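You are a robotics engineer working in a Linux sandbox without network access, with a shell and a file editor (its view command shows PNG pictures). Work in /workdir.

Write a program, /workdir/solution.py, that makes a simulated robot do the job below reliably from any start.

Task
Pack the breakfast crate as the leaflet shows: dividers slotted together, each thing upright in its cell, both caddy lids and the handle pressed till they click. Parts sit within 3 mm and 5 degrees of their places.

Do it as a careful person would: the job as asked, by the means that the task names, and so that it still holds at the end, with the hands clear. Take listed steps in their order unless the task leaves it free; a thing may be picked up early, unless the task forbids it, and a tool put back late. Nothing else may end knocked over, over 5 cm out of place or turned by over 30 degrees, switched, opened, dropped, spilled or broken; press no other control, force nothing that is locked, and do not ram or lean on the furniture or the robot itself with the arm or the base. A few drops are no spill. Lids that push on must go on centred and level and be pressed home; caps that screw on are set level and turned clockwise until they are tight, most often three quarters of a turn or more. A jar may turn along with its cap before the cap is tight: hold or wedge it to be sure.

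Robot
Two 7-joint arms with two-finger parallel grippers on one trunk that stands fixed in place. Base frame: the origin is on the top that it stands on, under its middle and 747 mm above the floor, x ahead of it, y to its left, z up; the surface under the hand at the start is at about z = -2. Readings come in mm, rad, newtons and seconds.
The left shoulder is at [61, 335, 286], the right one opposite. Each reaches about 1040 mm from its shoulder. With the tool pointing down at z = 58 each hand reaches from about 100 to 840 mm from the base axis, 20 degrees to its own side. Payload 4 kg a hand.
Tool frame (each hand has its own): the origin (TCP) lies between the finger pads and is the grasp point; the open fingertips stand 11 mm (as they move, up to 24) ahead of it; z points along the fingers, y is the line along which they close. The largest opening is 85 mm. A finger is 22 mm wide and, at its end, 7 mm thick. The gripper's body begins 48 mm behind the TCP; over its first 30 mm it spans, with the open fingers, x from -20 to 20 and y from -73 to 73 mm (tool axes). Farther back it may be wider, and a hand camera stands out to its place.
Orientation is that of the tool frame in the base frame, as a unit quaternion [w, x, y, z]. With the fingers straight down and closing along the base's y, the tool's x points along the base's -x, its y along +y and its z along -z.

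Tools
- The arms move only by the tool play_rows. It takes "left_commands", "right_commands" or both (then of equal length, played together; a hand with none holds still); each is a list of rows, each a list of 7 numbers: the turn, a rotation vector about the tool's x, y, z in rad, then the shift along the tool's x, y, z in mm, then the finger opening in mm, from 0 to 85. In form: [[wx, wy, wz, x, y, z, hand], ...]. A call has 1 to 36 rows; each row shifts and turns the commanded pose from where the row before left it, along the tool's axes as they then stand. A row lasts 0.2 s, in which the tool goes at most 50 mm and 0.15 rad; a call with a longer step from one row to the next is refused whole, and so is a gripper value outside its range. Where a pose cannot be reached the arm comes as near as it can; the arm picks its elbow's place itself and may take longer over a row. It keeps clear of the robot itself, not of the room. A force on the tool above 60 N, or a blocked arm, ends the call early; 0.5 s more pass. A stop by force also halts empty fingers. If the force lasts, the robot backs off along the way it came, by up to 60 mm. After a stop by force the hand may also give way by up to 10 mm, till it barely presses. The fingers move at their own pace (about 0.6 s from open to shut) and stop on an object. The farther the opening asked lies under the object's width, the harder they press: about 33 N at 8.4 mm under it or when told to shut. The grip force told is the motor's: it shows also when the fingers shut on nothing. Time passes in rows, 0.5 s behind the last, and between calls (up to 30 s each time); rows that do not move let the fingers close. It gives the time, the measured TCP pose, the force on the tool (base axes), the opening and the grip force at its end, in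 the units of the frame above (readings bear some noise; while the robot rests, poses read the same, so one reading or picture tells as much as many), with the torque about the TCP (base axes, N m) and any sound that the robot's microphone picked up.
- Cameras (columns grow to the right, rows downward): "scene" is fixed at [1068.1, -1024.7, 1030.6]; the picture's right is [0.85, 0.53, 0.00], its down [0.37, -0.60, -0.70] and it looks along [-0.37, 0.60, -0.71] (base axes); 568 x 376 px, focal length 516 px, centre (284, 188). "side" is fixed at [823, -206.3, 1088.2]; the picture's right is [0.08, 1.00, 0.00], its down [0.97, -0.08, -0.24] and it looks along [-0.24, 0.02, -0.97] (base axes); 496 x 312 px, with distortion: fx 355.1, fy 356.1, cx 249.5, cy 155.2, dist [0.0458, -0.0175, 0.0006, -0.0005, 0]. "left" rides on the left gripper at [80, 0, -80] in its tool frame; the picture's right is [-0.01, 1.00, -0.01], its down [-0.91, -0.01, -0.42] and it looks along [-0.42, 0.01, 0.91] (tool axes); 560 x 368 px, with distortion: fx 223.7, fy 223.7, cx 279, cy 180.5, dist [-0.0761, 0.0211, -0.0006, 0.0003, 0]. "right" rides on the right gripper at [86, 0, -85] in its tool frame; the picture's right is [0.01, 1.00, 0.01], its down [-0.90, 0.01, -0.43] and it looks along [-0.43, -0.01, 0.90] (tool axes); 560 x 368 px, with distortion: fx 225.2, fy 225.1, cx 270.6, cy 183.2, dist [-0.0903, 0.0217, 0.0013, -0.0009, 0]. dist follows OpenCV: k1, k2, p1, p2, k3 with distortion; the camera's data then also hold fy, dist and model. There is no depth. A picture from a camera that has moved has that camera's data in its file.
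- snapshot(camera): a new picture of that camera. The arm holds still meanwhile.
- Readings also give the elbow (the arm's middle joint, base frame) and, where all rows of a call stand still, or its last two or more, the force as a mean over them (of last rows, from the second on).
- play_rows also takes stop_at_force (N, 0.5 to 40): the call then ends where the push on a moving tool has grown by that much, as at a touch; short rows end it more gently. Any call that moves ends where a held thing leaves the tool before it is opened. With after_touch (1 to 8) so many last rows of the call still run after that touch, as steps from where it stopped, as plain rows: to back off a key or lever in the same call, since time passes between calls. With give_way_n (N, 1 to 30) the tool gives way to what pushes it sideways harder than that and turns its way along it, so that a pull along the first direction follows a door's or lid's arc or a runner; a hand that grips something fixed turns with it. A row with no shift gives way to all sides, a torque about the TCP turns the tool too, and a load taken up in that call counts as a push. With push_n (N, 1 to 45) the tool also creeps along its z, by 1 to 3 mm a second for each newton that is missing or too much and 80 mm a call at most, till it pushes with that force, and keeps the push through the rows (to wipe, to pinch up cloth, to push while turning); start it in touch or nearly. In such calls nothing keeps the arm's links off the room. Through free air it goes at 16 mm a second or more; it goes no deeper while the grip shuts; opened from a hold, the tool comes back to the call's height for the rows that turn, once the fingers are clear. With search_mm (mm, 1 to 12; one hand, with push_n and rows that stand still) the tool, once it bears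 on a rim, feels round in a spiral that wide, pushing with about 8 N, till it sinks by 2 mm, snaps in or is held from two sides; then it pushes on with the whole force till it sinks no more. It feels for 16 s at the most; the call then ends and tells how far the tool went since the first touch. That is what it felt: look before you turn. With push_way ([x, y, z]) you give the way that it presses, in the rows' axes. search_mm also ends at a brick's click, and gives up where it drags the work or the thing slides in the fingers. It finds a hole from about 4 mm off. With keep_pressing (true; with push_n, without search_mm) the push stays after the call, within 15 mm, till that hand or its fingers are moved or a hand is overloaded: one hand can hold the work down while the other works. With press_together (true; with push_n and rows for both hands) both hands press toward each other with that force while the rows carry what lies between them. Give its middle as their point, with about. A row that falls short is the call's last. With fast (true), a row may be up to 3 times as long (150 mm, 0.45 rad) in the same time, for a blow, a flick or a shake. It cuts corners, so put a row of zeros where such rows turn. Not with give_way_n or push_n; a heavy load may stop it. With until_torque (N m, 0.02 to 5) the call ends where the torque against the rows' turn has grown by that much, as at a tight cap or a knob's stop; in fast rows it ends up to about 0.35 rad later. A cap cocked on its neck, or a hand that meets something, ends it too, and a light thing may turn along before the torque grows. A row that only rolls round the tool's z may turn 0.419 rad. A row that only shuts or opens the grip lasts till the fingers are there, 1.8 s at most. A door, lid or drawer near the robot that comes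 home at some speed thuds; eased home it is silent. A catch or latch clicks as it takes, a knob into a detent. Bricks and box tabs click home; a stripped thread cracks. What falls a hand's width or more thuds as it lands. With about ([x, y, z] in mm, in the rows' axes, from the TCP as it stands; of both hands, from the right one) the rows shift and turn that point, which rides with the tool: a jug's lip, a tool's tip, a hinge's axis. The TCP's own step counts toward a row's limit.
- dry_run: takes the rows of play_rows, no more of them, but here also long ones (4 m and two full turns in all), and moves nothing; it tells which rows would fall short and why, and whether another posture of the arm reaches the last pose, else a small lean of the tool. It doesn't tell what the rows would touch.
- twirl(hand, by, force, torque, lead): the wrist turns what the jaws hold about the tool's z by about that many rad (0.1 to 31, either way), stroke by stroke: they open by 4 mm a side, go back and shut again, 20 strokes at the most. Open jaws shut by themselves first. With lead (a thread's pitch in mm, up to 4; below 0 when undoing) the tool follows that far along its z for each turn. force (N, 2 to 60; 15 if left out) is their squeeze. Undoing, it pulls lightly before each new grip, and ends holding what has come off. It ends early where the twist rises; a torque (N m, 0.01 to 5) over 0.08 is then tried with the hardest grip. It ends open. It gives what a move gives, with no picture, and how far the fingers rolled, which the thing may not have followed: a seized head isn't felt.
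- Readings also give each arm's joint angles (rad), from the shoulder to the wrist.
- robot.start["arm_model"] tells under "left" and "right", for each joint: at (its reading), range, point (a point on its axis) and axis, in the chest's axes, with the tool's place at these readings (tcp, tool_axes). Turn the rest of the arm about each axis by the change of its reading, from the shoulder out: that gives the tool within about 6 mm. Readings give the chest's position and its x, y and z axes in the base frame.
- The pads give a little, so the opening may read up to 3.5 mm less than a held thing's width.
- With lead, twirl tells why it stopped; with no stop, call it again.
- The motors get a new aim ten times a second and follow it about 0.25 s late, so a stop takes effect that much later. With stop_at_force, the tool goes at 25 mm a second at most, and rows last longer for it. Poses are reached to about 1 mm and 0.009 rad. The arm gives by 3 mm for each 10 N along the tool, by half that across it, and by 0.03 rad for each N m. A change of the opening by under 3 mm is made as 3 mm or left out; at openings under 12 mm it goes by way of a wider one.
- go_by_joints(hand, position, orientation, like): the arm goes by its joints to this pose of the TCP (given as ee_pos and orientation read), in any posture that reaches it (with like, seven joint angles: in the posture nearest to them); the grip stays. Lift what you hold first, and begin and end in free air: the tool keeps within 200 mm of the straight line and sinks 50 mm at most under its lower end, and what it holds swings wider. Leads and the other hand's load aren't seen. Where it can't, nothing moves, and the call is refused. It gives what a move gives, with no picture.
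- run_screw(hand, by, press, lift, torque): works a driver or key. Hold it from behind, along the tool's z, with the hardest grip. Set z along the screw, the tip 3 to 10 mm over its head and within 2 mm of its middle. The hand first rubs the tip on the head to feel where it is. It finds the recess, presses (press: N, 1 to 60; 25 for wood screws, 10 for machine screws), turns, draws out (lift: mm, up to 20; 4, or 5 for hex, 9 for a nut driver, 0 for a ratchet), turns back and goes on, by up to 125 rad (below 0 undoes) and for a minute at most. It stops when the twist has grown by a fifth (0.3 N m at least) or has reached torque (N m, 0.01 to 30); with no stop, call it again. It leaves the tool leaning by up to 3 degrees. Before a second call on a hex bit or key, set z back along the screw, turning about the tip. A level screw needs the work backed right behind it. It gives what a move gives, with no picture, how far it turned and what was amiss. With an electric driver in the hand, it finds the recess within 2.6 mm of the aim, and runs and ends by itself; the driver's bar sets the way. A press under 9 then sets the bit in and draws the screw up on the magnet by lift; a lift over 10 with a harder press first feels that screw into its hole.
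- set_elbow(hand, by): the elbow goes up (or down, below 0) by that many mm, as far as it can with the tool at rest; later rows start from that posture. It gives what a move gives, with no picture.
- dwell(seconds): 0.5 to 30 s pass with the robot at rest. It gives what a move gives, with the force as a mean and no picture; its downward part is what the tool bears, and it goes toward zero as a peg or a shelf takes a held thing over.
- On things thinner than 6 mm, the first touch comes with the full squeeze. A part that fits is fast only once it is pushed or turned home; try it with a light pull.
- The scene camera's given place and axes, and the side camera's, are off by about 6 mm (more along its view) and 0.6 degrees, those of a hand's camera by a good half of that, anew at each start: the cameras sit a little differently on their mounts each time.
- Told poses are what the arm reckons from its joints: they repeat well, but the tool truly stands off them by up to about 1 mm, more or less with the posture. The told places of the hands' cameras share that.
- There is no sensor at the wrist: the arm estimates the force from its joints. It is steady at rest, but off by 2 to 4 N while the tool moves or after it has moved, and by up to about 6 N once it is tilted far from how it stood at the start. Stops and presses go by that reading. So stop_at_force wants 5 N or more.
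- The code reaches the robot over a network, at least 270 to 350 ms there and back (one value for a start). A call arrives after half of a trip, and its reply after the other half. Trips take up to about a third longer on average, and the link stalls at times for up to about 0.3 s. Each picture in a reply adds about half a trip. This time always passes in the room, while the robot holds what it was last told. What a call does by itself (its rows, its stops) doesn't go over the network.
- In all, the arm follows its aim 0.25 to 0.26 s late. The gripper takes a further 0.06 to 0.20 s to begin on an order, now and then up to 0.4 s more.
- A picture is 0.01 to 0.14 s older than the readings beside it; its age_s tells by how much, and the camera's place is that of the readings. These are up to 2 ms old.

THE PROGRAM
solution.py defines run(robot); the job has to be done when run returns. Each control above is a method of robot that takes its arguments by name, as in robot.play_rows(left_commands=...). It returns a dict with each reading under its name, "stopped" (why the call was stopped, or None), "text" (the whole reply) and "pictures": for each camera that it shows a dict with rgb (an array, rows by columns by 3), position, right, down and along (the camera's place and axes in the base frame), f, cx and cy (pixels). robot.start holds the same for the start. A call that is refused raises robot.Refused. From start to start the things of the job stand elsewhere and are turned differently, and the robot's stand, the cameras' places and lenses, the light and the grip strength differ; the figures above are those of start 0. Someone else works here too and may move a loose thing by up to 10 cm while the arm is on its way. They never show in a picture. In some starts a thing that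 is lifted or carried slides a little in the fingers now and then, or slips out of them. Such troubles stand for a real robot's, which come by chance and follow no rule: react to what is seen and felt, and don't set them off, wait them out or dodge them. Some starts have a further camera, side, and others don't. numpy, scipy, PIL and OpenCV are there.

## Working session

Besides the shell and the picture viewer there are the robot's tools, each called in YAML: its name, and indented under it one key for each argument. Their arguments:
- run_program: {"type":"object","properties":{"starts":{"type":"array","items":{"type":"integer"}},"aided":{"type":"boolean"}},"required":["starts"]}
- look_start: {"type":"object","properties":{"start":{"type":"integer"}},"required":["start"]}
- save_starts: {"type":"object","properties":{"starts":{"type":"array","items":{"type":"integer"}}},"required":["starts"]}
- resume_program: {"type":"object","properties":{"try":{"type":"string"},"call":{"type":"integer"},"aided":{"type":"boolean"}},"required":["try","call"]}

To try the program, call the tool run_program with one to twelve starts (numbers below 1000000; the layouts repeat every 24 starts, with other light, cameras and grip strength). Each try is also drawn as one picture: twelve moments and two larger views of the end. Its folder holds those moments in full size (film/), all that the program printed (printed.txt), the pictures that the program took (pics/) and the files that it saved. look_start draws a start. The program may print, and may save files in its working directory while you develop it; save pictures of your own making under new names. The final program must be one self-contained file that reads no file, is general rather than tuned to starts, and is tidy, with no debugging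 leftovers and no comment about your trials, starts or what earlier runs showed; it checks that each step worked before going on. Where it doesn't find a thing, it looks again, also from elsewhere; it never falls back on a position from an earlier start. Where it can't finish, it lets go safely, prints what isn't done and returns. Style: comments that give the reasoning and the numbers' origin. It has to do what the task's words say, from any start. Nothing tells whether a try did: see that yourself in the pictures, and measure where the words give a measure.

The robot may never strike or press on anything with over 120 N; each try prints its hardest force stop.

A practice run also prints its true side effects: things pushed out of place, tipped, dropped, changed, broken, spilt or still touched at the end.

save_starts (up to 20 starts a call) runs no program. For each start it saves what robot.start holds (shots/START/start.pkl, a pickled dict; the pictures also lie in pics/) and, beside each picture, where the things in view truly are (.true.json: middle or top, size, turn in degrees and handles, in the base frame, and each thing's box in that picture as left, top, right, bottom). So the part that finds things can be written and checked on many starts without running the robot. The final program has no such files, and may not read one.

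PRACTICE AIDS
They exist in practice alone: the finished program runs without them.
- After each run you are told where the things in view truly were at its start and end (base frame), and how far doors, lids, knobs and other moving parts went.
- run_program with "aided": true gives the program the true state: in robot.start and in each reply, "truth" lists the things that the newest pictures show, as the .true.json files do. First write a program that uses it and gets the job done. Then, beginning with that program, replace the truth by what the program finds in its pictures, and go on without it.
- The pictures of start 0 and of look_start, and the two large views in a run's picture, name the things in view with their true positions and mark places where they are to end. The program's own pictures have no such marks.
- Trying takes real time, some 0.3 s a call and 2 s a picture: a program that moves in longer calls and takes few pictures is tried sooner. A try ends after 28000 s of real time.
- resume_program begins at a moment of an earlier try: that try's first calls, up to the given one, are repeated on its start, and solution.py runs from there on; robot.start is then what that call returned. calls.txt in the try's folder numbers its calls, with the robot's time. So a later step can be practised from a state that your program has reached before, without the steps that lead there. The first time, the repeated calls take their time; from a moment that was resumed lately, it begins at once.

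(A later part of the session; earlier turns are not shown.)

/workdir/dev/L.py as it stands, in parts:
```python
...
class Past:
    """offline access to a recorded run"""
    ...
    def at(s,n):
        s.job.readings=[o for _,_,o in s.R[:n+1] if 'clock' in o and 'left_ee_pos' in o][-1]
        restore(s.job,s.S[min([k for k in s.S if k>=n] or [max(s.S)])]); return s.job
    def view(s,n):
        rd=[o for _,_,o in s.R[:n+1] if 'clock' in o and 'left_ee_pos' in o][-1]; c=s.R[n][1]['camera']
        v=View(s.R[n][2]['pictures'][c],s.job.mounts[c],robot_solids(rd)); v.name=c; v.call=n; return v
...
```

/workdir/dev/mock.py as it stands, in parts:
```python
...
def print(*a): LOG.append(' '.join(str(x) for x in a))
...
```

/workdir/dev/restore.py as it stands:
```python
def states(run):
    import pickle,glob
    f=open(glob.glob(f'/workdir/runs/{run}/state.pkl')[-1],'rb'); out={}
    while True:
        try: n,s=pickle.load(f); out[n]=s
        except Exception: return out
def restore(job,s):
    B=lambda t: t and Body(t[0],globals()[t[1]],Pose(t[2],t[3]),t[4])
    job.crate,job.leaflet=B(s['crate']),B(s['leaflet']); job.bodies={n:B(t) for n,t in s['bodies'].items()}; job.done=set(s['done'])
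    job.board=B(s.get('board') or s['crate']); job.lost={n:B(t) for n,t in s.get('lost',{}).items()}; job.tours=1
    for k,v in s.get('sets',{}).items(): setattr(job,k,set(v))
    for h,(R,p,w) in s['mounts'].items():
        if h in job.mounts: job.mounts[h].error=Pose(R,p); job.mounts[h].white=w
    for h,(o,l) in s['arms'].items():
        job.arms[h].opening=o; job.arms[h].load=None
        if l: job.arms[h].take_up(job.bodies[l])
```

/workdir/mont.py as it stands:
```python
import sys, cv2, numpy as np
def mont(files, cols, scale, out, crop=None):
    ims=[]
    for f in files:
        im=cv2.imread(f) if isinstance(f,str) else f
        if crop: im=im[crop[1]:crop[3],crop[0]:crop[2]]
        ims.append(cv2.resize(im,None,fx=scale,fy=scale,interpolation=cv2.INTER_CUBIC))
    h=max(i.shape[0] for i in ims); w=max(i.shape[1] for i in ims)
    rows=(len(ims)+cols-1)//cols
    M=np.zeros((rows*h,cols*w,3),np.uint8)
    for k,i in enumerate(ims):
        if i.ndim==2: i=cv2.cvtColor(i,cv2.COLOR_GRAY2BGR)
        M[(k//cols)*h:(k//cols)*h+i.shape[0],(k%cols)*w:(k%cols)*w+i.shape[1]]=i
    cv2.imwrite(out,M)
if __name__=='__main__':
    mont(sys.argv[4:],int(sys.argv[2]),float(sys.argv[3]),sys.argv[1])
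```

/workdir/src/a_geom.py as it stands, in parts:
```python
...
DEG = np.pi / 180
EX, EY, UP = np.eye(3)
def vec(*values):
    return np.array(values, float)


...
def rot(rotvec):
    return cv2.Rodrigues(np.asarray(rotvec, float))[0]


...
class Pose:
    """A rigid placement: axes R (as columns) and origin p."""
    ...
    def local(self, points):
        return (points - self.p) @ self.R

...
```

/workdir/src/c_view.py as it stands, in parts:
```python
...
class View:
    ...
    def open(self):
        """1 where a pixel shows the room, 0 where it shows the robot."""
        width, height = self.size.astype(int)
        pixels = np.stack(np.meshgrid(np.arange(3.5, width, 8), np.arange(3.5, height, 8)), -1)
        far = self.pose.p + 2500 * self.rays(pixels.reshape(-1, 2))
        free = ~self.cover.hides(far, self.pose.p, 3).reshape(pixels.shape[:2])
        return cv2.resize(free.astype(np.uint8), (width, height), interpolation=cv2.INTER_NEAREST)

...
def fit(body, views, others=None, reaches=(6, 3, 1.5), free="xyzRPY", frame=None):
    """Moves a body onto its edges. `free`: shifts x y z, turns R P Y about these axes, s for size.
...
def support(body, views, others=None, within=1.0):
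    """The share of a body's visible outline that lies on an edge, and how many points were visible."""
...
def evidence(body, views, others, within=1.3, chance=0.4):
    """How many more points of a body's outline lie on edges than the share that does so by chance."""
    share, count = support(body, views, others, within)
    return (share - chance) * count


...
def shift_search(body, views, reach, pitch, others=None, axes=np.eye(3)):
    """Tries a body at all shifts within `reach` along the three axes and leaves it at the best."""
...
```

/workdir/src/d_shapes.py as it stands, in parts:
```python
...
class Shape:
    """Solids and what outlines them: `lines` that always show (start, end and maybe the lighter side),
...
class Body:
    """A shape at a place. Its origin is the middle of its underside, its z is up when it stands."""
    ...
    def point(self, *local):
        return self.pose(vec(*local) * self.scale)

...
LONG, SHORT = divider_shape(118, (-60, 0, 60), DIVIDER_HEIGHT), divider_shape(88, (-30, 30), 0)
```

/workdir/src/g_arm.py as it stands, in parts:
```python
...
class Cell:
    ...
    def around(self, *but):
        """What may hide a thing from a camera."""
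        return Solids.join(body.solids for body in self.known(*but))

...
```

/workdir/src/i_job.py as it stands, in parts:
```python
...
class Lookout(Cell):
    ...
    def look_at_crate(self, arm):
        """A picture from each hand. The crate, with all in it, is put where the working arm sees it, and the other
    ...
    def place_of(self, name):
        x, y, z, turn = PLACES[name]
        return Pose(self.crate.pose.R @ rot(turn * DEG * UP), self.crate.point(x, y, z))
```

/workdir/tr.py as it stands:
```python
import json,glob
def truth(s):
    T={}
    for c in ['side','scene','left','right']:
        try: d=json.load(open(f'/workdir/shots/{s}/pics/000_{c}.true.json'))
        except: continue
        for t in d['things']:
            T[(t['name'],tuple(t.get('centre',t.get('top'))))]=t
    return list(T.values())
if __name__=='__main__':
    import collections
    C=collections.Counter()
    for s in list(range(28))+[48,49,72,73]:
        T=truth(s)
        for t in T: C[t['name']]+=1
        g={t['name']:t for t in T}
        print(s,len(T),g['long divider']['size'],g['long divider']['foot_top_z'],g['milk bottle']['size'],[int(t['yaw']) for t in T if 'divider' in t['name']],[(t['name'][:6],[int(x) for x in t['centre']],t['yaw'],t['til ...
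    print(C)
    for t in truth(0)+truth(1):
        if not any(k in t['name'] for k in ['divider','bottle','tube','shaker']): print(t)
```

View /workdir/v/a.png

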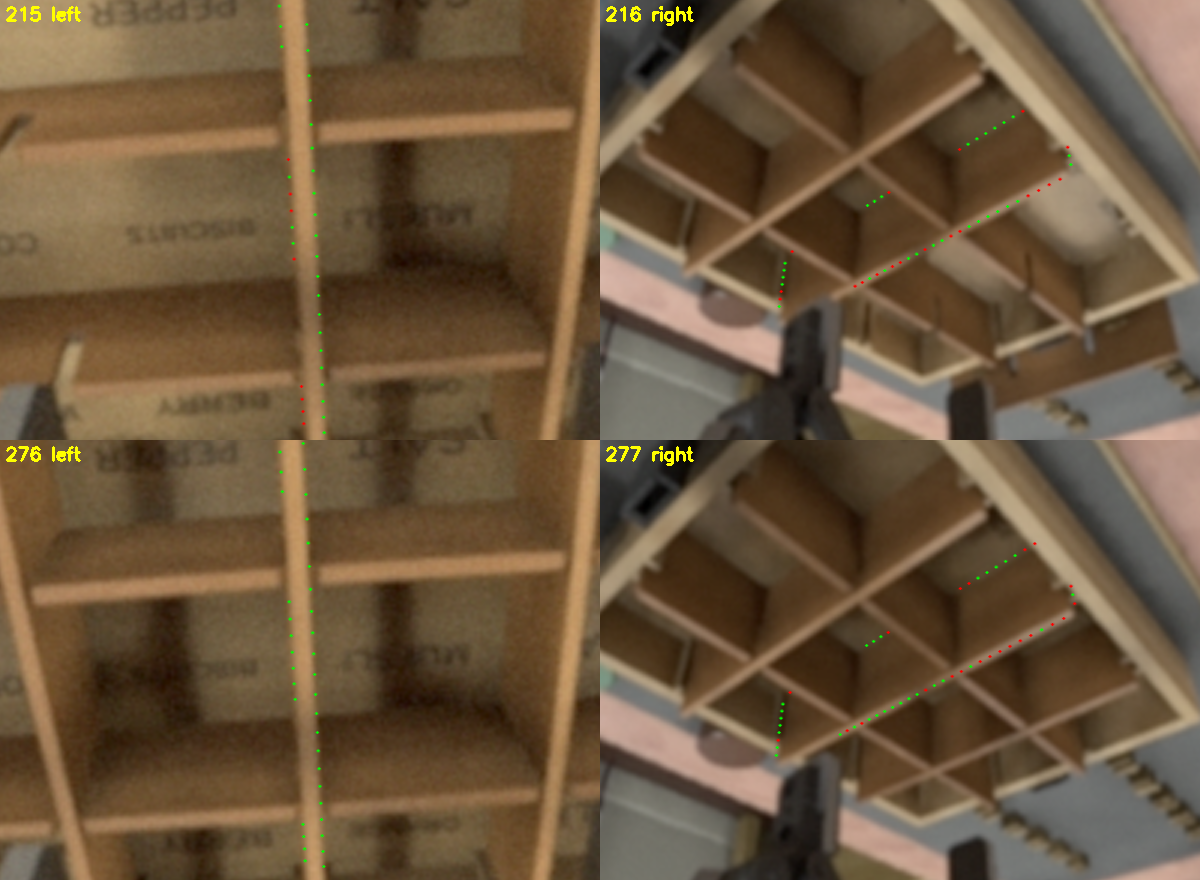

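```bash
cd /workdir/dev; cat > t51.py <<'E'
from L import *
import re
def tops(shape):
    h=shape.half; xs=sorted({x for x,_ in shape.slots})
    stops=[-h+3]+[x+k for x in xs for k in (-5,5)]+[h-3]
    return Shape([shape.solids],[((a,y,44),(b,y,44)) for a,b in zip(stops[::2],stops[1::2]) for y in (-2,2)],height=44,half=h)
T={s:tops(s) for s in (LONG,SHORT)}
for run in sorted(os.path.basename(p) for g in sys.argv[1:] for p in glob.glob('/workdir/runs/'+g)):
    try: P=Past(run)
    except Exception: continue
    for l in open(f'/workdir/runs/{run}/log.txt'):
        m=re.match(r'(\d+)\s+packed (\w+ divider \d) (\[.*?\]) (\S+)',l)
        if not m: continue
        n=int(m[1]); name=m[2]; j=P.at(n)
        if P.R[n-1][0]!='snapshot': continue
        V=[P.view(n-1),P.view(n)]; it=iter(V); j.snapshot=lambda c:next(it)
        import io,contextlib
        with contextlib.redirect_stdout(io.StringIO()):
            try: V=j.look_at_crate(j.arms[V[0].name])
            except Exception: continue
        b=j.bodies[name]; place=j.place_of(name); others=j.around(b); t=time.time()
        tries=[]
        for turn in np.arange(-4,4.1,1):
            s=Body(name,T[b.shape],place*Pose(rot(turn*DEG*EY)),b.scale)
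            shift_search(s,V,(0,2,7),0.7,others,place.R)
            fit(s,V,others,(1,1),'yzP',Pose(place.R,s.top))
            tries.append((evidence(s,V,others,1),s))
        e,s=max(tries,key=lambda p:p[0])
        ends=[round((s.point(x,0,44)-place(vec(x,0,44)*s.scale))[2],1) for x in (-b.shape.half,b.shape.half)]
        print(run[9:],n,name[0]+name[-1],m[3],m[4],'->',np.array(ends),round(place.local(s.top)[1],1),[round(float(support(s,[v],others,1.3)[0]),2) for v in V],round(time.time()-t,1))
E
OMP_NUM_THREADS=1 python t51.py '017*' '014*' | sed 's/ \+/ /g'
```

```text
103 86 l1 [ 0.1 -0.3 0.6] 0.3 -> [0. 2.1] -0.5 [0.89, 0.58] 0.1
103 144 l2 [ 0.2 0.1 -0.1] 0.5 -> [-1.7 3. ] -0.4 [0.8, 0.68] 0.1
103 166 s1 [ 0. -0.2 -0.6] 0.0 -> [ 0.4 -1.5] -0.2 [0.88, 0.74] 0.1
103 191 s2 [ 0.1 0.5 -0.1] 0.2 -> [-0.3 -0.1] 0.6 [0.94, 0.76] 0.1
103 213 s3 [ 0.2 0.1 -0. ] 0.5 -> [-0.8 0.3] 0.4 [0.94, 0.95] 0.1
104 82 l1 [-0.1 -0.7 -1.5] 0.3 -> [-1.1 -1.2] -0.7 [0.9, 0.6] 0.1
104 138 l2 [-0.1 -0.9 -0.6] 0.3 -> [ 0.2 -1.6] -0.9 [0.91, 0.78] 0.1
104 163 s1 [-0. 0.1 -0.3] 0.1 -> [-0.1 -0.5] 0.1 [0.96, 0.92] 0.1
104 185 s2 [-0.1 -0.6 -0.1] 0.2 -> [-0.1 -0.3] -0.6 [0.97, 0.92] 0.1
104 207 s3 [-0. -0.4 -0.1] 0.0 -> [ 0.2 -0.3] -0.4 [0.96, 0.99] 0.1
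105 96 l1 [ 0.2 0.6 -1.8] 0.4 -> [-1.3 -1.1] 0.7 [0.92, 0.61] 0.1
105 170 l2 [0. 0.2 0.9] 0.1 -> [0.4 0.5] -0.2 [0.91, 0.55] 0.1
105 194 s1 [ 0.1 -0.3 -0.1] 0.3 -> [-0.9 -0.8] -0.4 [0.91, 0.72] 0.1
105 216 s2 [ 0. 0.1 -0.5] 0.0 -> [-0.7 -1.2] 0.1 [0.95, 0.76] 0.1
105 241 s3 [ 0.1 0.3 -0.2] 0.2 -> [-0.3 -0.9] 0.2 [0.9, 0.9] 0.1
106 109 l1 [ 0.1 0.1 -0.4] 0.2 -> [-0.7 0. ] 0.1 [0.86, 0.93] 0.1
106 147 l2 [-0. 0.4 -0.3] 0.0 -> [-0.4 -0.3] 0.4 [0.91, 0.8] 0.1
106 170 s1 [ 0.1 0.2 -0.2] 0.2 -> [-0.2 -0.4] 0.2 [0.95, 0.77] 0.1
106 192 s2 [ 0.1 -0.2 -0.2] 0.4 -> [-0.6 -0. ] -0.2 [0.96, 0.83] 0.1
106 214 s3 [ 0. -0.2 -0. ] 0.0 -> [ 0.1 -0. ] -0.2 [0.96, 0.95] 0.1
107 82 l1 [ 0.1 -0.5 0.5] 0.2 -> [ 0. -3.8] -0.3 [0.86, 0.56] 0.1
107 122 l2 [-0. -0.7 0.4] 0.1 -> [-0.6 -0.6] -0.9 [0.87, 0.62] 0.1
107 147 s1 [ 0.1 -0.1 -0. ] 0.3 -> [-0.4 -0.1] -0.1 [0.97, 0.92] 0.1
107 169 s2 [-0. -0.3 -0.1] 0.1 -> [-0.1 -0.2] -0.6 [0.94, 0.93] 0.1
107 191 s3 [-0.1 0.5 0.5] 0.4 -> [ 0.2 -0.1] 0.5 [0.97, 0.99] 0.1
108 98 l1 [-0. -0.1 -0.2] 0.1 -> [ 0.8 -0.7] -0.1 [0.81, 0.57] 0.1
108 124 l2 [ 0.1 -0.3 -0.1] 0.3 -> [-2.2 1.4] -0.4 [0.81, 0.66] 0.1
108 154 s1 [0. 0.1 0.2] 0.1 -> [-0. 0.3] 0.1 [0.9, 0.91] 0.1
108 176 s2 [ 0. -0.8 0.2] 0.1 -> [ 0. -0.1] -0.7 [0.92, 0.98] 0.1
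108 200 s3 [-0.1 0.3 0.8] 0.2 -> [-0.1 0.6] 0.4 [0.92, 0.97] 0.1
109 84 l1 [ 0.7 0. -3.2] 1.8 -> [ 0.3 -1.1] -0.0 [0.83, 0.64] 0.1
109 122 l2 [-0.2 -0.4 0. ] 0.5 -> [ 1.1 -8.4] -0.4 [0.86, 0.6] 0.1
109 149 s1 [ 0.1 -0.6 0.4] 0.2 -> [ 0.3 -0.6] -0.6 [0.96, 0.83] 0.1
109 171 s2 [ 0.4 -0.7 0.7] 1.0 -> [0. 0.2] -0.7 [0.97, 0.77] 0.1
109 193 s3 [0.3 0.4 1.1] 0.7 -> [-0.1 1.5] 0.3 [0.96, 0.98] 0.1
110 80 l1 [-0.1 -0.4 -1.3] 0.2 -> [-0.9 -0.4] -0.4 [0.93, 0.69] 0.1
110 116 l2 [-0.2 -0.9 -0.9] 0.4 -> [-0.4 -0.3] -0.9 [0.94, 0.84] 0.1
110 144 s1 [ 0. 0.1 -0.5] 0.1 -> [-0.5 -0.5] 0.1 [0.97, 0.87] 0.1
110 168 s2 [ 0.1 -0.2 -0.4] 0.3 -> [-0.5 -0.2] -0.2 [0.98, 0.9] 0.1
110 191 s3 [-0.1 0.9 -0.3] 0.2 -> [ 0.1 -0.5] 0.9 [0.97, 0.99] 0.1
111 82 l1 [ 0. -0.6 0.4] 0.0 -> [ 0.1 -0.6] -0.6 [0.85, 0.64] 0.1
111 120 l2 [-0. -0.1 0.3] 0.1 -> [ 0.3 -2.4] -0.2 [0.87, 0.68] 0.1
111 142 s1 [ 0.1 0.4 -0. ] 0.3 -> [-0.4 -0.4] 0.4 [0.96, 0.77] 0.1
111 164 s2 [ 0.1 -0.3 0. ] 0.3 -> [-0.7 -0.9] -0.3 [0.96, 0.81] 0.1
111 188 s3 [0.1 0.9 0.6] 0.2 -> [0.2 0.2] 0.9 [0.96, 0.98] 0.1
112 82 l1 [-0.2 0. -0. ] 0.5 -> [-0.2 -1.8] 0.3 [0.77, 0.62] 0.1
112 120 l2 [-0.1 0.2 0.9] 0.2 -> [ 0.2 -1.9] 0.4 [0.8, 0.58] 0.1
112 151 s1 [ 0.1 0.3 -0.1] 0.2 -> [ 0.1 -1.2] 0.2 [0.92, 0.84] 0.1
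112 174 s2 [ 0.2 -0.3 -0.1] 0.5 -> [-0.5 -1. ] -0.4 [0.97, 0.83] 0.1
112 198 s3 [ 0.1 -0.1 -0.2] 0.2 -> [-0.2 -0.1] -0.4 [0.93, 0.98] 0.1
113 94 l1 [ 0. -0.1 -2.5] 0.1 -> [-2.1 -2.3] -0.2 [0.8, 0.61] 0.1
113 161 l2 [-0.3 -0.1 -0.5] 0.7 -> [-5.2 -0.6] -0.1 [0.82, 0.6] 0.1
113 183 s1 [ 0.2 -0. 0.8] 0.4 -> [-0.5 0.3] 0.1 [0.94, 0.77] 0.1
113 216 s2 [-1.9 -0.2 -4.2] 4.9 -> [-0.5 -0.8] 0.2 [0.94, 0.75] 0.1
113 227 s2 [-1.5 -0.9 -3.2] 4.0 -> [-0.4 0.2] -0.6 [0.95, 0.77] 0.1
113 238 s2 [-1.6 -0.2 -3.5] 4.2 -> [-0.3 0.4] 0.2 [0.93, 0.79] 0.1
113 271 s3 [ 0.1 -0.2 0.9] 0.4 -> [-0. -0.6] 0.1 [0.91, 0.93] 0.1
113 277 s2 [0. 0.2 0.9] 0.0 -> [ 0.3 -1.2] 0.3 [0.93, 0.9] 0.1
114 99 l1 [-0.1 -0.5 -1.3] 0.2 -> [-0.7 -1. ] -0.4 [0.83, 0.63] 0.1
114 125 l2 [ 0.2 -0.2 0.1] 0.5 -> [-1.3 0.1] -0.5 [0.7, 0.65] 0.1
114 170 s2 [ 0.1 -0.1 -0.6] 0.4 -> [-0.7 -1.3] -0.2 [0.96, 0.88] 0.1
114 193 s3 [ 0.2 0.1 -0.4] 0.4 -> [-0.9 -0.7] 0.1 [0.97, 0.99] 0.1
114 218 s1 [-0.1 -0.3 -0.5] 0.1 -> [ 0.2 -0.8] -0.5 [0.9, 0.97] 0.1
116 83 l1 [ 0.4 -0.1 -3.8] 0.8 -> [-2. -2.6] 0.0 [0.89, 0.58] 0.1
116 124 l2 [-0.3 0.2 -0.5] 0.8 -> [-5.5 0.8] 0.2 [0.94, 0.56] 0.1
116 146 s1 [0.1 0.1 0. ] 0.3 -> [-0.1 -0.8] 0.1 [0.95, 0.86] 0.1
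116 168 s2 [0.1 0.6 0.1] 0.2 -> [-0.2 -0.2] 0.6 [0.97, 0.8] 0.1
116 190 s3 [-0. -0.4 0.4] 0.0 -> [ 0.4 -0.1] -0.4 [0.93, 0.96] 0.1
117 96 l1 [-0. -0.2 0.6] 0.1 -> [0.5 0.5] -0.2 [0.78, 0.71] 0.1
117 118 l2 [0.1 0.2 0.4] 0.2 -> [ 0. -0.4] 0.1 [0.84, 0.63] 0.1
117 145 s1 [-0.1 -0.1 -0.1] 0.2 -> [ 0.5 -0.4] -0.2 [0.91, 0.72] 0.1
117 168 s2 [0.2 0.3 0.2] 0.6 -> [-0.6 0.3] 0.3 [0.94, 0.88] 0.1
117 192 s3 [0.1 0.2 0.3] 0.4 -> [-0.4 0.3] 0.2 [0.96, 0.97] 0.1
118 80 l1 [ 0.2 -0.3 -2.3] 0.5 -> [ 0.5 -1. ] -0.4 [0.89, 0.59] 0.1
118 120 l2 [-0. -0.5 0.4] 0.1 -> [ 0.3 -1.1] -0.6 [0.92, 0.9] 0.1
118 144 s1 [ 0.1 0.3 -0.4] 0.2 -> [-0.6 -0.5] 0.2 [0.95, 0.89] 0.1
118 166 s2 [-0. -0.3 -0.4] 0.0 -> [-0.7 -0.4] -0.2 [0.94, 0.88] 0.1
118 188 s3 [ 0.1 -0. -0.2] 0.2 -> [-0.5 -0.3] 0.1 [0.94, 0.99] 0.1
119 98 l1 [-0.3 -0.6 -0.1] 0.8 -> [0.5 0.3] -0.7 [0.89, 0.56] 0.1
119 126 l2 [ 0.4 -0.4 -3.8] 0.9 -> [-3.4 -4.2] -0.6 [0.87, 0.57] 0.1
119 148 s1 [ 0. -0.1 0.1] 0.1 -> [-0.2 -0.9] 0.1 [0.92, 0.77] 0.1
119 170 s2 [-0. 0.4 0.2] 0.1 -> [-0. -0.8] 0.4 [0.94, 0.78] 0.1
119 192 s3 [ 0. -0.3 0.2] 0.0 -> [-0.3 -0.5] -0.2 [0.89, 0.88] 0.1
```

```bash
cd /workdir/dev; python - <<'E'
s=open('t51.py').read()
a=s.index("        tries=[]")
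s=s[:a]+'''        out=[]
        for shape in (b.shape,T[b.shape]):
          for d0,d1 in ((0,0),(0,5),(5,5)):
            tries={}
            for h0,h1 in itertools.product((0,2.5,5,7.5),repeat=2):
                a0,a1=h0-d0,h1-d1
                s=Body(name,shape,place*Pose(rot((a0-a1)/(2*shape.half)*EY),(0,0,(a0+a1)/2)),b.scale)
                fit(s,V,others,(2,1),'y',place)
                tries[h0,h1]=evidence(s,V,others,1,0.2)
            k=max(tries,key=tries.get); 
            out.append(f"{max(k)}:{max(v for q,v in tries.items() if max(q)>3)/max(v for q,v in tries.items() if max(q)<3):.2f}")
        print(run[9:],name[0]+name[-1],*out,end=' | ')
    print()
'''
open('t52.py','w').write(s)
E
OMP_NUM_THREADS=1 python t52.py '017*' '014*' | sed 's/ \+/ /g; s/0\./\./g'
```

```text
103 l1 0:.87 5:1.25 5:1.84 5:1.00 2.5:.98 7.5:1.11 | 103 l2 0:.82 5:1.36 5:2.45 0:.95 5:1.10 7.5:1.19 | 103 s1 0:.78 5:1.18 5:1.09 0:.79 2.5:.99 7.5:1.04 | 103 s2 0:.77 5:1.14 2.5:.94 0:.72 5:1.14 5:1.18 | 103 s3 0:.78 5:1.38 5:1.21 0:.80 5:1.18 5:1.30 | 
104 l1 0:.58 5:1.15 5:1.28 0:.80 2.5:.98 7.5:1.05 | 104 l2 0:.64 5:1.24 5:1.18 0:.72 5:1.05 5:1.23 | 104 s1 0:.79 5:1.09 5:1.13 0:.80 5:1.02 5:1.28 | 104 s2 0:.79 5:1.06 5:1.14 0:.79 5:1.00 5:1.23 | 104 s3 0:.74 5:1.11 5:1.19 0:.78 5:1.06 5:1.31 | 
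105 l1 0:.72 5:1.48 5:1.68 0:.88 5:1.02 5:1.07 | 105 l2 0:.89 5:1.40 5:1.76 0:.89 5:1.03 5:1.04 | 105 s1 0:.71 5:1.14 5:1.00 0:.77 5:1.02 5:1.05 | 105 s2 0:.60 5:1.22 5:1.08 0:.78 5:1.01 5:1.21 | 105 s3 0:.67 5:1.14 2.5:.99 0:.69 5:1.03 5:1.29 | 
106 l1 0:.61 5:1.32 5:1.27 0:.71 5:1.06 5:1.33 | 106 l2 0:.65 5:1.30 5:1.19 0:.68 5:1.12 5:1.22 | 106 s1 0:.70 5:1.14 5:1.11 0:.89 5:1.01 5:1.17 | 106 s2 0:.75 5:1.12 5:1.08 0:.83 5:1.03 5:1.21 | 106 s3 0:.81 5:1.15 5:1.15 0:.88 5:1.04 5:1.29 | 
107 l1 0:.81 5:1.28 5:1.40 0:.73 0:.98 5:1.03 | 107 l2 0:.77 5:1.22 5:1.18 0:.70 5:1.08 5:1.11 | 107 s1 0:.63 5:1.13 5:1.01 0:.75 5:1.17 5:1.30 | 107 s2 0:.81 5:1.29 5:1.37 0:.75 5:1.12 5:1.27 | 107 s3 0:.71 5:1.26 5:1.15 0:.77 5:1.17 5:1.35 | 
108 l1 0:.82 5:1.11 5:1.28 2.5:.88 5:1.01 7.5:1.11 | 108 l2 0:.82 5:1.34 5:1.79 0:.85 5:1.01 5:1.11 | 108 s1 0:.88 5:1.14 7.5:1.10 0:.84 5:1.15 5:1.18 | 108 s2 0:.90 5:1.27 5:1.30 0:.87 5:1.08 5:1.20 | 108 s3 0:.87 5:1.35 5:1.18 0:.86 5:1.11 5:1.19 | 
109 l1 0:.86 5:1.26 5:1.18 0:.87 2.5:.99 5:1.03 | 109 l2 2.5:.91 5:1.35 7.5:1.77 2.5:.94 0:.97 5:1.02 | 109 s1 0:.87 0:1.00 2.5:.90 0:.82 2.5:.99 5:1.08 | 109 s2 0:.89 5:1.08 2.5:.98 0:.91 5:1.03 5:1.15 | 109 s3 2.5:.93 7.5:1.23 7.5:1.36 2.5:.94 7.5:1.08 7.5:1.27 | 
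110 l1 0:.72 5:1.53 5:1.73 0:.75 5:1.00 5:1.08 | 110 l2 0:.71 5:1.36 5:1.79 0:.78 5:1.07 5:1.26 | 110 s1 0:.71 5:1.12 5:1.06 0:.70 5:1.05 5:1.30 | 110 s2 0:.64 5:1.16 5:1.11 0:.69 5:1.11 5:1.32 | 110 s3 0:.67 5:1.22 5:1.38 0:.81 5:1.03 5:1.24 | 
111 l1 0:.80 5:1.27 5:1.14 0:.77 2.5:.99 5:1.05 | 111 l2 0:.75 5:1.29 5:1.27 0:.76 5:1.08 5:1.13 | 111 s1 0:.78 5:1.08 5:1.07 0:.82 5:1.02 5:1.15 | 111 s2 0:.84 5:1.09 5:1.01 0:.84 5:1.01 5:1.13 | 111 s3 0:.86 5:1.14 5:1.49 0:.91 5:1.06 5:1.28 | 
112 l1 2.5:.82 5:1.24 7.5:1.50 0:.68 0:.96 5:1.08 | 112 l2 2.5:.90 5:1.32 7.5:1.54 0:.82 5:1.04 5:1.07 | 112 s1 0:.58 5:1.04 0:.94 0:.82 5:1.04 5:1.18 | 112 s2 0:.62 5:1.08 5:1.07 0:.80 5:1.01 5:1.17 | 112 s3 0:.78 5:1.29 5:1.41 0:.77 5:1.05 5:1.34 | 
113 l1 0:.63 5:1.45 5:1.47 0:.82 0:.89 5:1.06 | 113 l2 2.5:.85 5:1.32 7.5:1.63 0:.80 0:.96 2.5:.92 | 113 s1 2.5:.87 5:1.18 7.5:1.26 0:.85 5:1.07 5:1.17 | 113 s2 0:.94 5:1.23 5:1.22 0:.83 5:1.03 5:1.16 | 113 s2 0:.84 5:1.24 5:1.28 0:.85 5:1.08 5:1.19 | 113 s2 0:.87 5:1.21 5:1.25 0:.86 5:1.07 5:1.18 | 113 s3 0:.89 5:1.19 5:1.24 0:.76 5:1.08 5:1.32 | 113 s2 2.5:.84 5:1.18 7.5:1.28 0:.84 5:1.02 5:1.20 | 
114 l1 0:.56 5:1.49 5:2.06 0:.84 2.5:1.00 5:1.08 | 114 l2 0:.82 5:1.72 5:1.97 0:.57 5:1.07 5:1.13 | 114 s2 0:.78 5:1.28 5:1.34 0:.77 2.5:.98 5:1.25 | 114 s3 0:.58 5:1.12 5:1.16 0:.75 5:1.01 5:1.19 | 114 s1 0:.76 5:1.28 5:1.42 0:.77 5:1.01 5:1.40 | 

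116 l1 0:.76 5:1.49 5:1.73 0:.88 0:.92 5:1.03 | 116 l2 0:.83 5:1.17 5:1.06 0:.83 0:.97 5:1.05 | 116 s1 0:.77 5:1.11 0:.99 0:.76 5:1.01 5:1.19 | 116 s2 0:.84 5:1.08 2.5:.99 0:.87 2.5:1.00 5:1.12 | 116 s3 0:.81 5:1.09 5:1.11 0:.87 5:1.11 5:1.28 | 
117 l1 0:.76 5:1.36 5:1.29 0:.79 5:1.17 5:1.20 | 117 l2 0:.84 5:1.12 5:1.19 0:.85 5:1.03 5:1.02 | 117 s1 0:.71 5:1.09 5:1.00 0:.80 5:1.05 5:1.10 | 117 s2 0:.82 5:1.09 5:1.06 0:.80 5:1.04 5:1.20 | 117 s3 0:.81 5:1.12 5:1.13 0:.80 2.5:1.00 5:1.31 | 
118 l1 0:.68 5:1.43 5:1.67 0:.79 5:1.01 5:1.06 | 118 l2 0:.81 5:1.25 5:1.73 0:.73 5:1.02 5:1.20 | 118 s1 0:.70 5:1.08 5:1.30 0:.71 5:1.01 5:1.22 | 118 s2 0:.69 5:1.33 5:1.32 0:.73 5:1.01 5:1.20 | 118 s3 0:.71 5:1.29 5:1.33 0:.72 5:1.01 5:1.31 | 
119 l1 0:.80 5:1.32 5:1.70 0:.85 2.5:.97 5:1.05 | 119 l2 0:.75 5:1.42 5:1.68 0:.77 0:.94 2.5:.98 | 119 s1 0:.73 5:1.20 5:1.42 0:.80 5:1.01 5:1.15 | 119 s2 2.5:.87 7.5:1.28 7.5:1.28 0:.81 5:1.02 5:1.15 | 119 s3 0:.77 5:1.21 5:1.42 0:.77 5:1.04 5:1.26 | 
```

```bash
cd /workdir; PYTHONPATH=dev python - <<'E'
from ed import *
import inspect; print(inspect.getsource(sub))
E
ls runs/017_start112/film; ls runs/017_start112/pics | tail -5; ls runs/017_start112/pics | grep -c true; du -sh runs; df -h /workdir | tail -1; grep -h "packed" runs/017_start112/log.txt | tail -14 | cut -c1-150
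```

```text
def sub(path, old, new):
    s=open(path).read(); assert s.count(old)==1,(path,s.count(old),old); open(path,'w').write(s.replace(old,new))

00_0s.png
01_44s.png
02_98s.png
03_153s.png
04_218s.png
05_306s.png
06_420s.png
07_584s.png
08_766s.png
09_944s.png
10_1103s.png
11_1236s.png
801_left.png
805_left.json
805_left.png
808_left.json
808_left.png
0
5.2G	runs
/dev/vda        252G  6.7G   75G   9% /
704     packed honey [ 0.8 -0.5 -0. ] 0.0 [[0.75, 61.0], [0.96, 46.0], [0.76, 66.0], [0.68, 53.0]] 0.65
736     packed handle [ 0.2 -0.4 -0.1] 0.1 [[0.74, 113.0], [0.83, 163.0]] 0.75
750     packed milk [-0.3  0.2 -0. ] 0.0 [[0.83, 30.0], [0.78, 25.0], [0.91, 62.0], [0.9, 28.0]] 0.76
750     packed orange juice [ 0. -1. -0.] 0.0 [[0.59, 22.0], [0.76, 38.0], [0.94, 56.0], [0.9, 61.0]] 0.74
750     packed berry juice [-1.2 -0.5 -0. ] 0.0 [[0.8, 41.0], [0.72, 44.0], [0.85, 56.0], [0.78, 47.0]] 0.64
750     packed water [-0.3  0.6 -0. ] 0.0 [[0.78, 46.0], [0.76, 28.0], [0.81, 63.0], [0.75, 42.0]] 0.67
750     packed muesli [-0.1  0.1 -0. ] 0.0 [[0.78, 60.0], [0.74, 50.0], [0.9, 61.0], [0.75, 59.0]] 0.76
750     packed biscuits [-1.2 -0.1 -0. ] 0.0 [[0.77, 51.0], [0.84, 60.0], [0.76, 60.0], [0.75, 40.0]] 0.76
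750     packed tea lid [-0.   0.4  0. ] 0.0 [[0.67, 42.0], [0.5, 7.0], [0.57, 32.0], [0.69, 35.0]] 0.58
750     packed coffee lid [0.9 0.4 0. ] 0.0 [[0.65, 42.0], [0.52, 42.0], [0.32, 24.0], [0.53, 30.0]] 0.5
750     packed jam [ 0.1  0.  -0. ] 0.0 [[0.88, 74.0], [0.72, 63.0], [0.57, 42.0], [0.5, 26.0]] 0.66
750     packed salt [ 0.2  0.9 -0. ] 0.0 [[0.77, 87.0], [0.75, 80.0], [0.77, 62.0], [0.75, 52.0]] 0.67
750     packed pepper [ 1.3 -0.1 -0. ] 0.0 [[0.71, 83.0], [0.63, 87.0], [0.67, 64.0], [0.66, 58.0]] 0.62
750     packed honey [ 1.1 -0.5 -0. ] 0.0 [[0.79, 61.0], [0.87, 77.0], [0.69, 42.0], [0.72, 29.0]] 0.66
```

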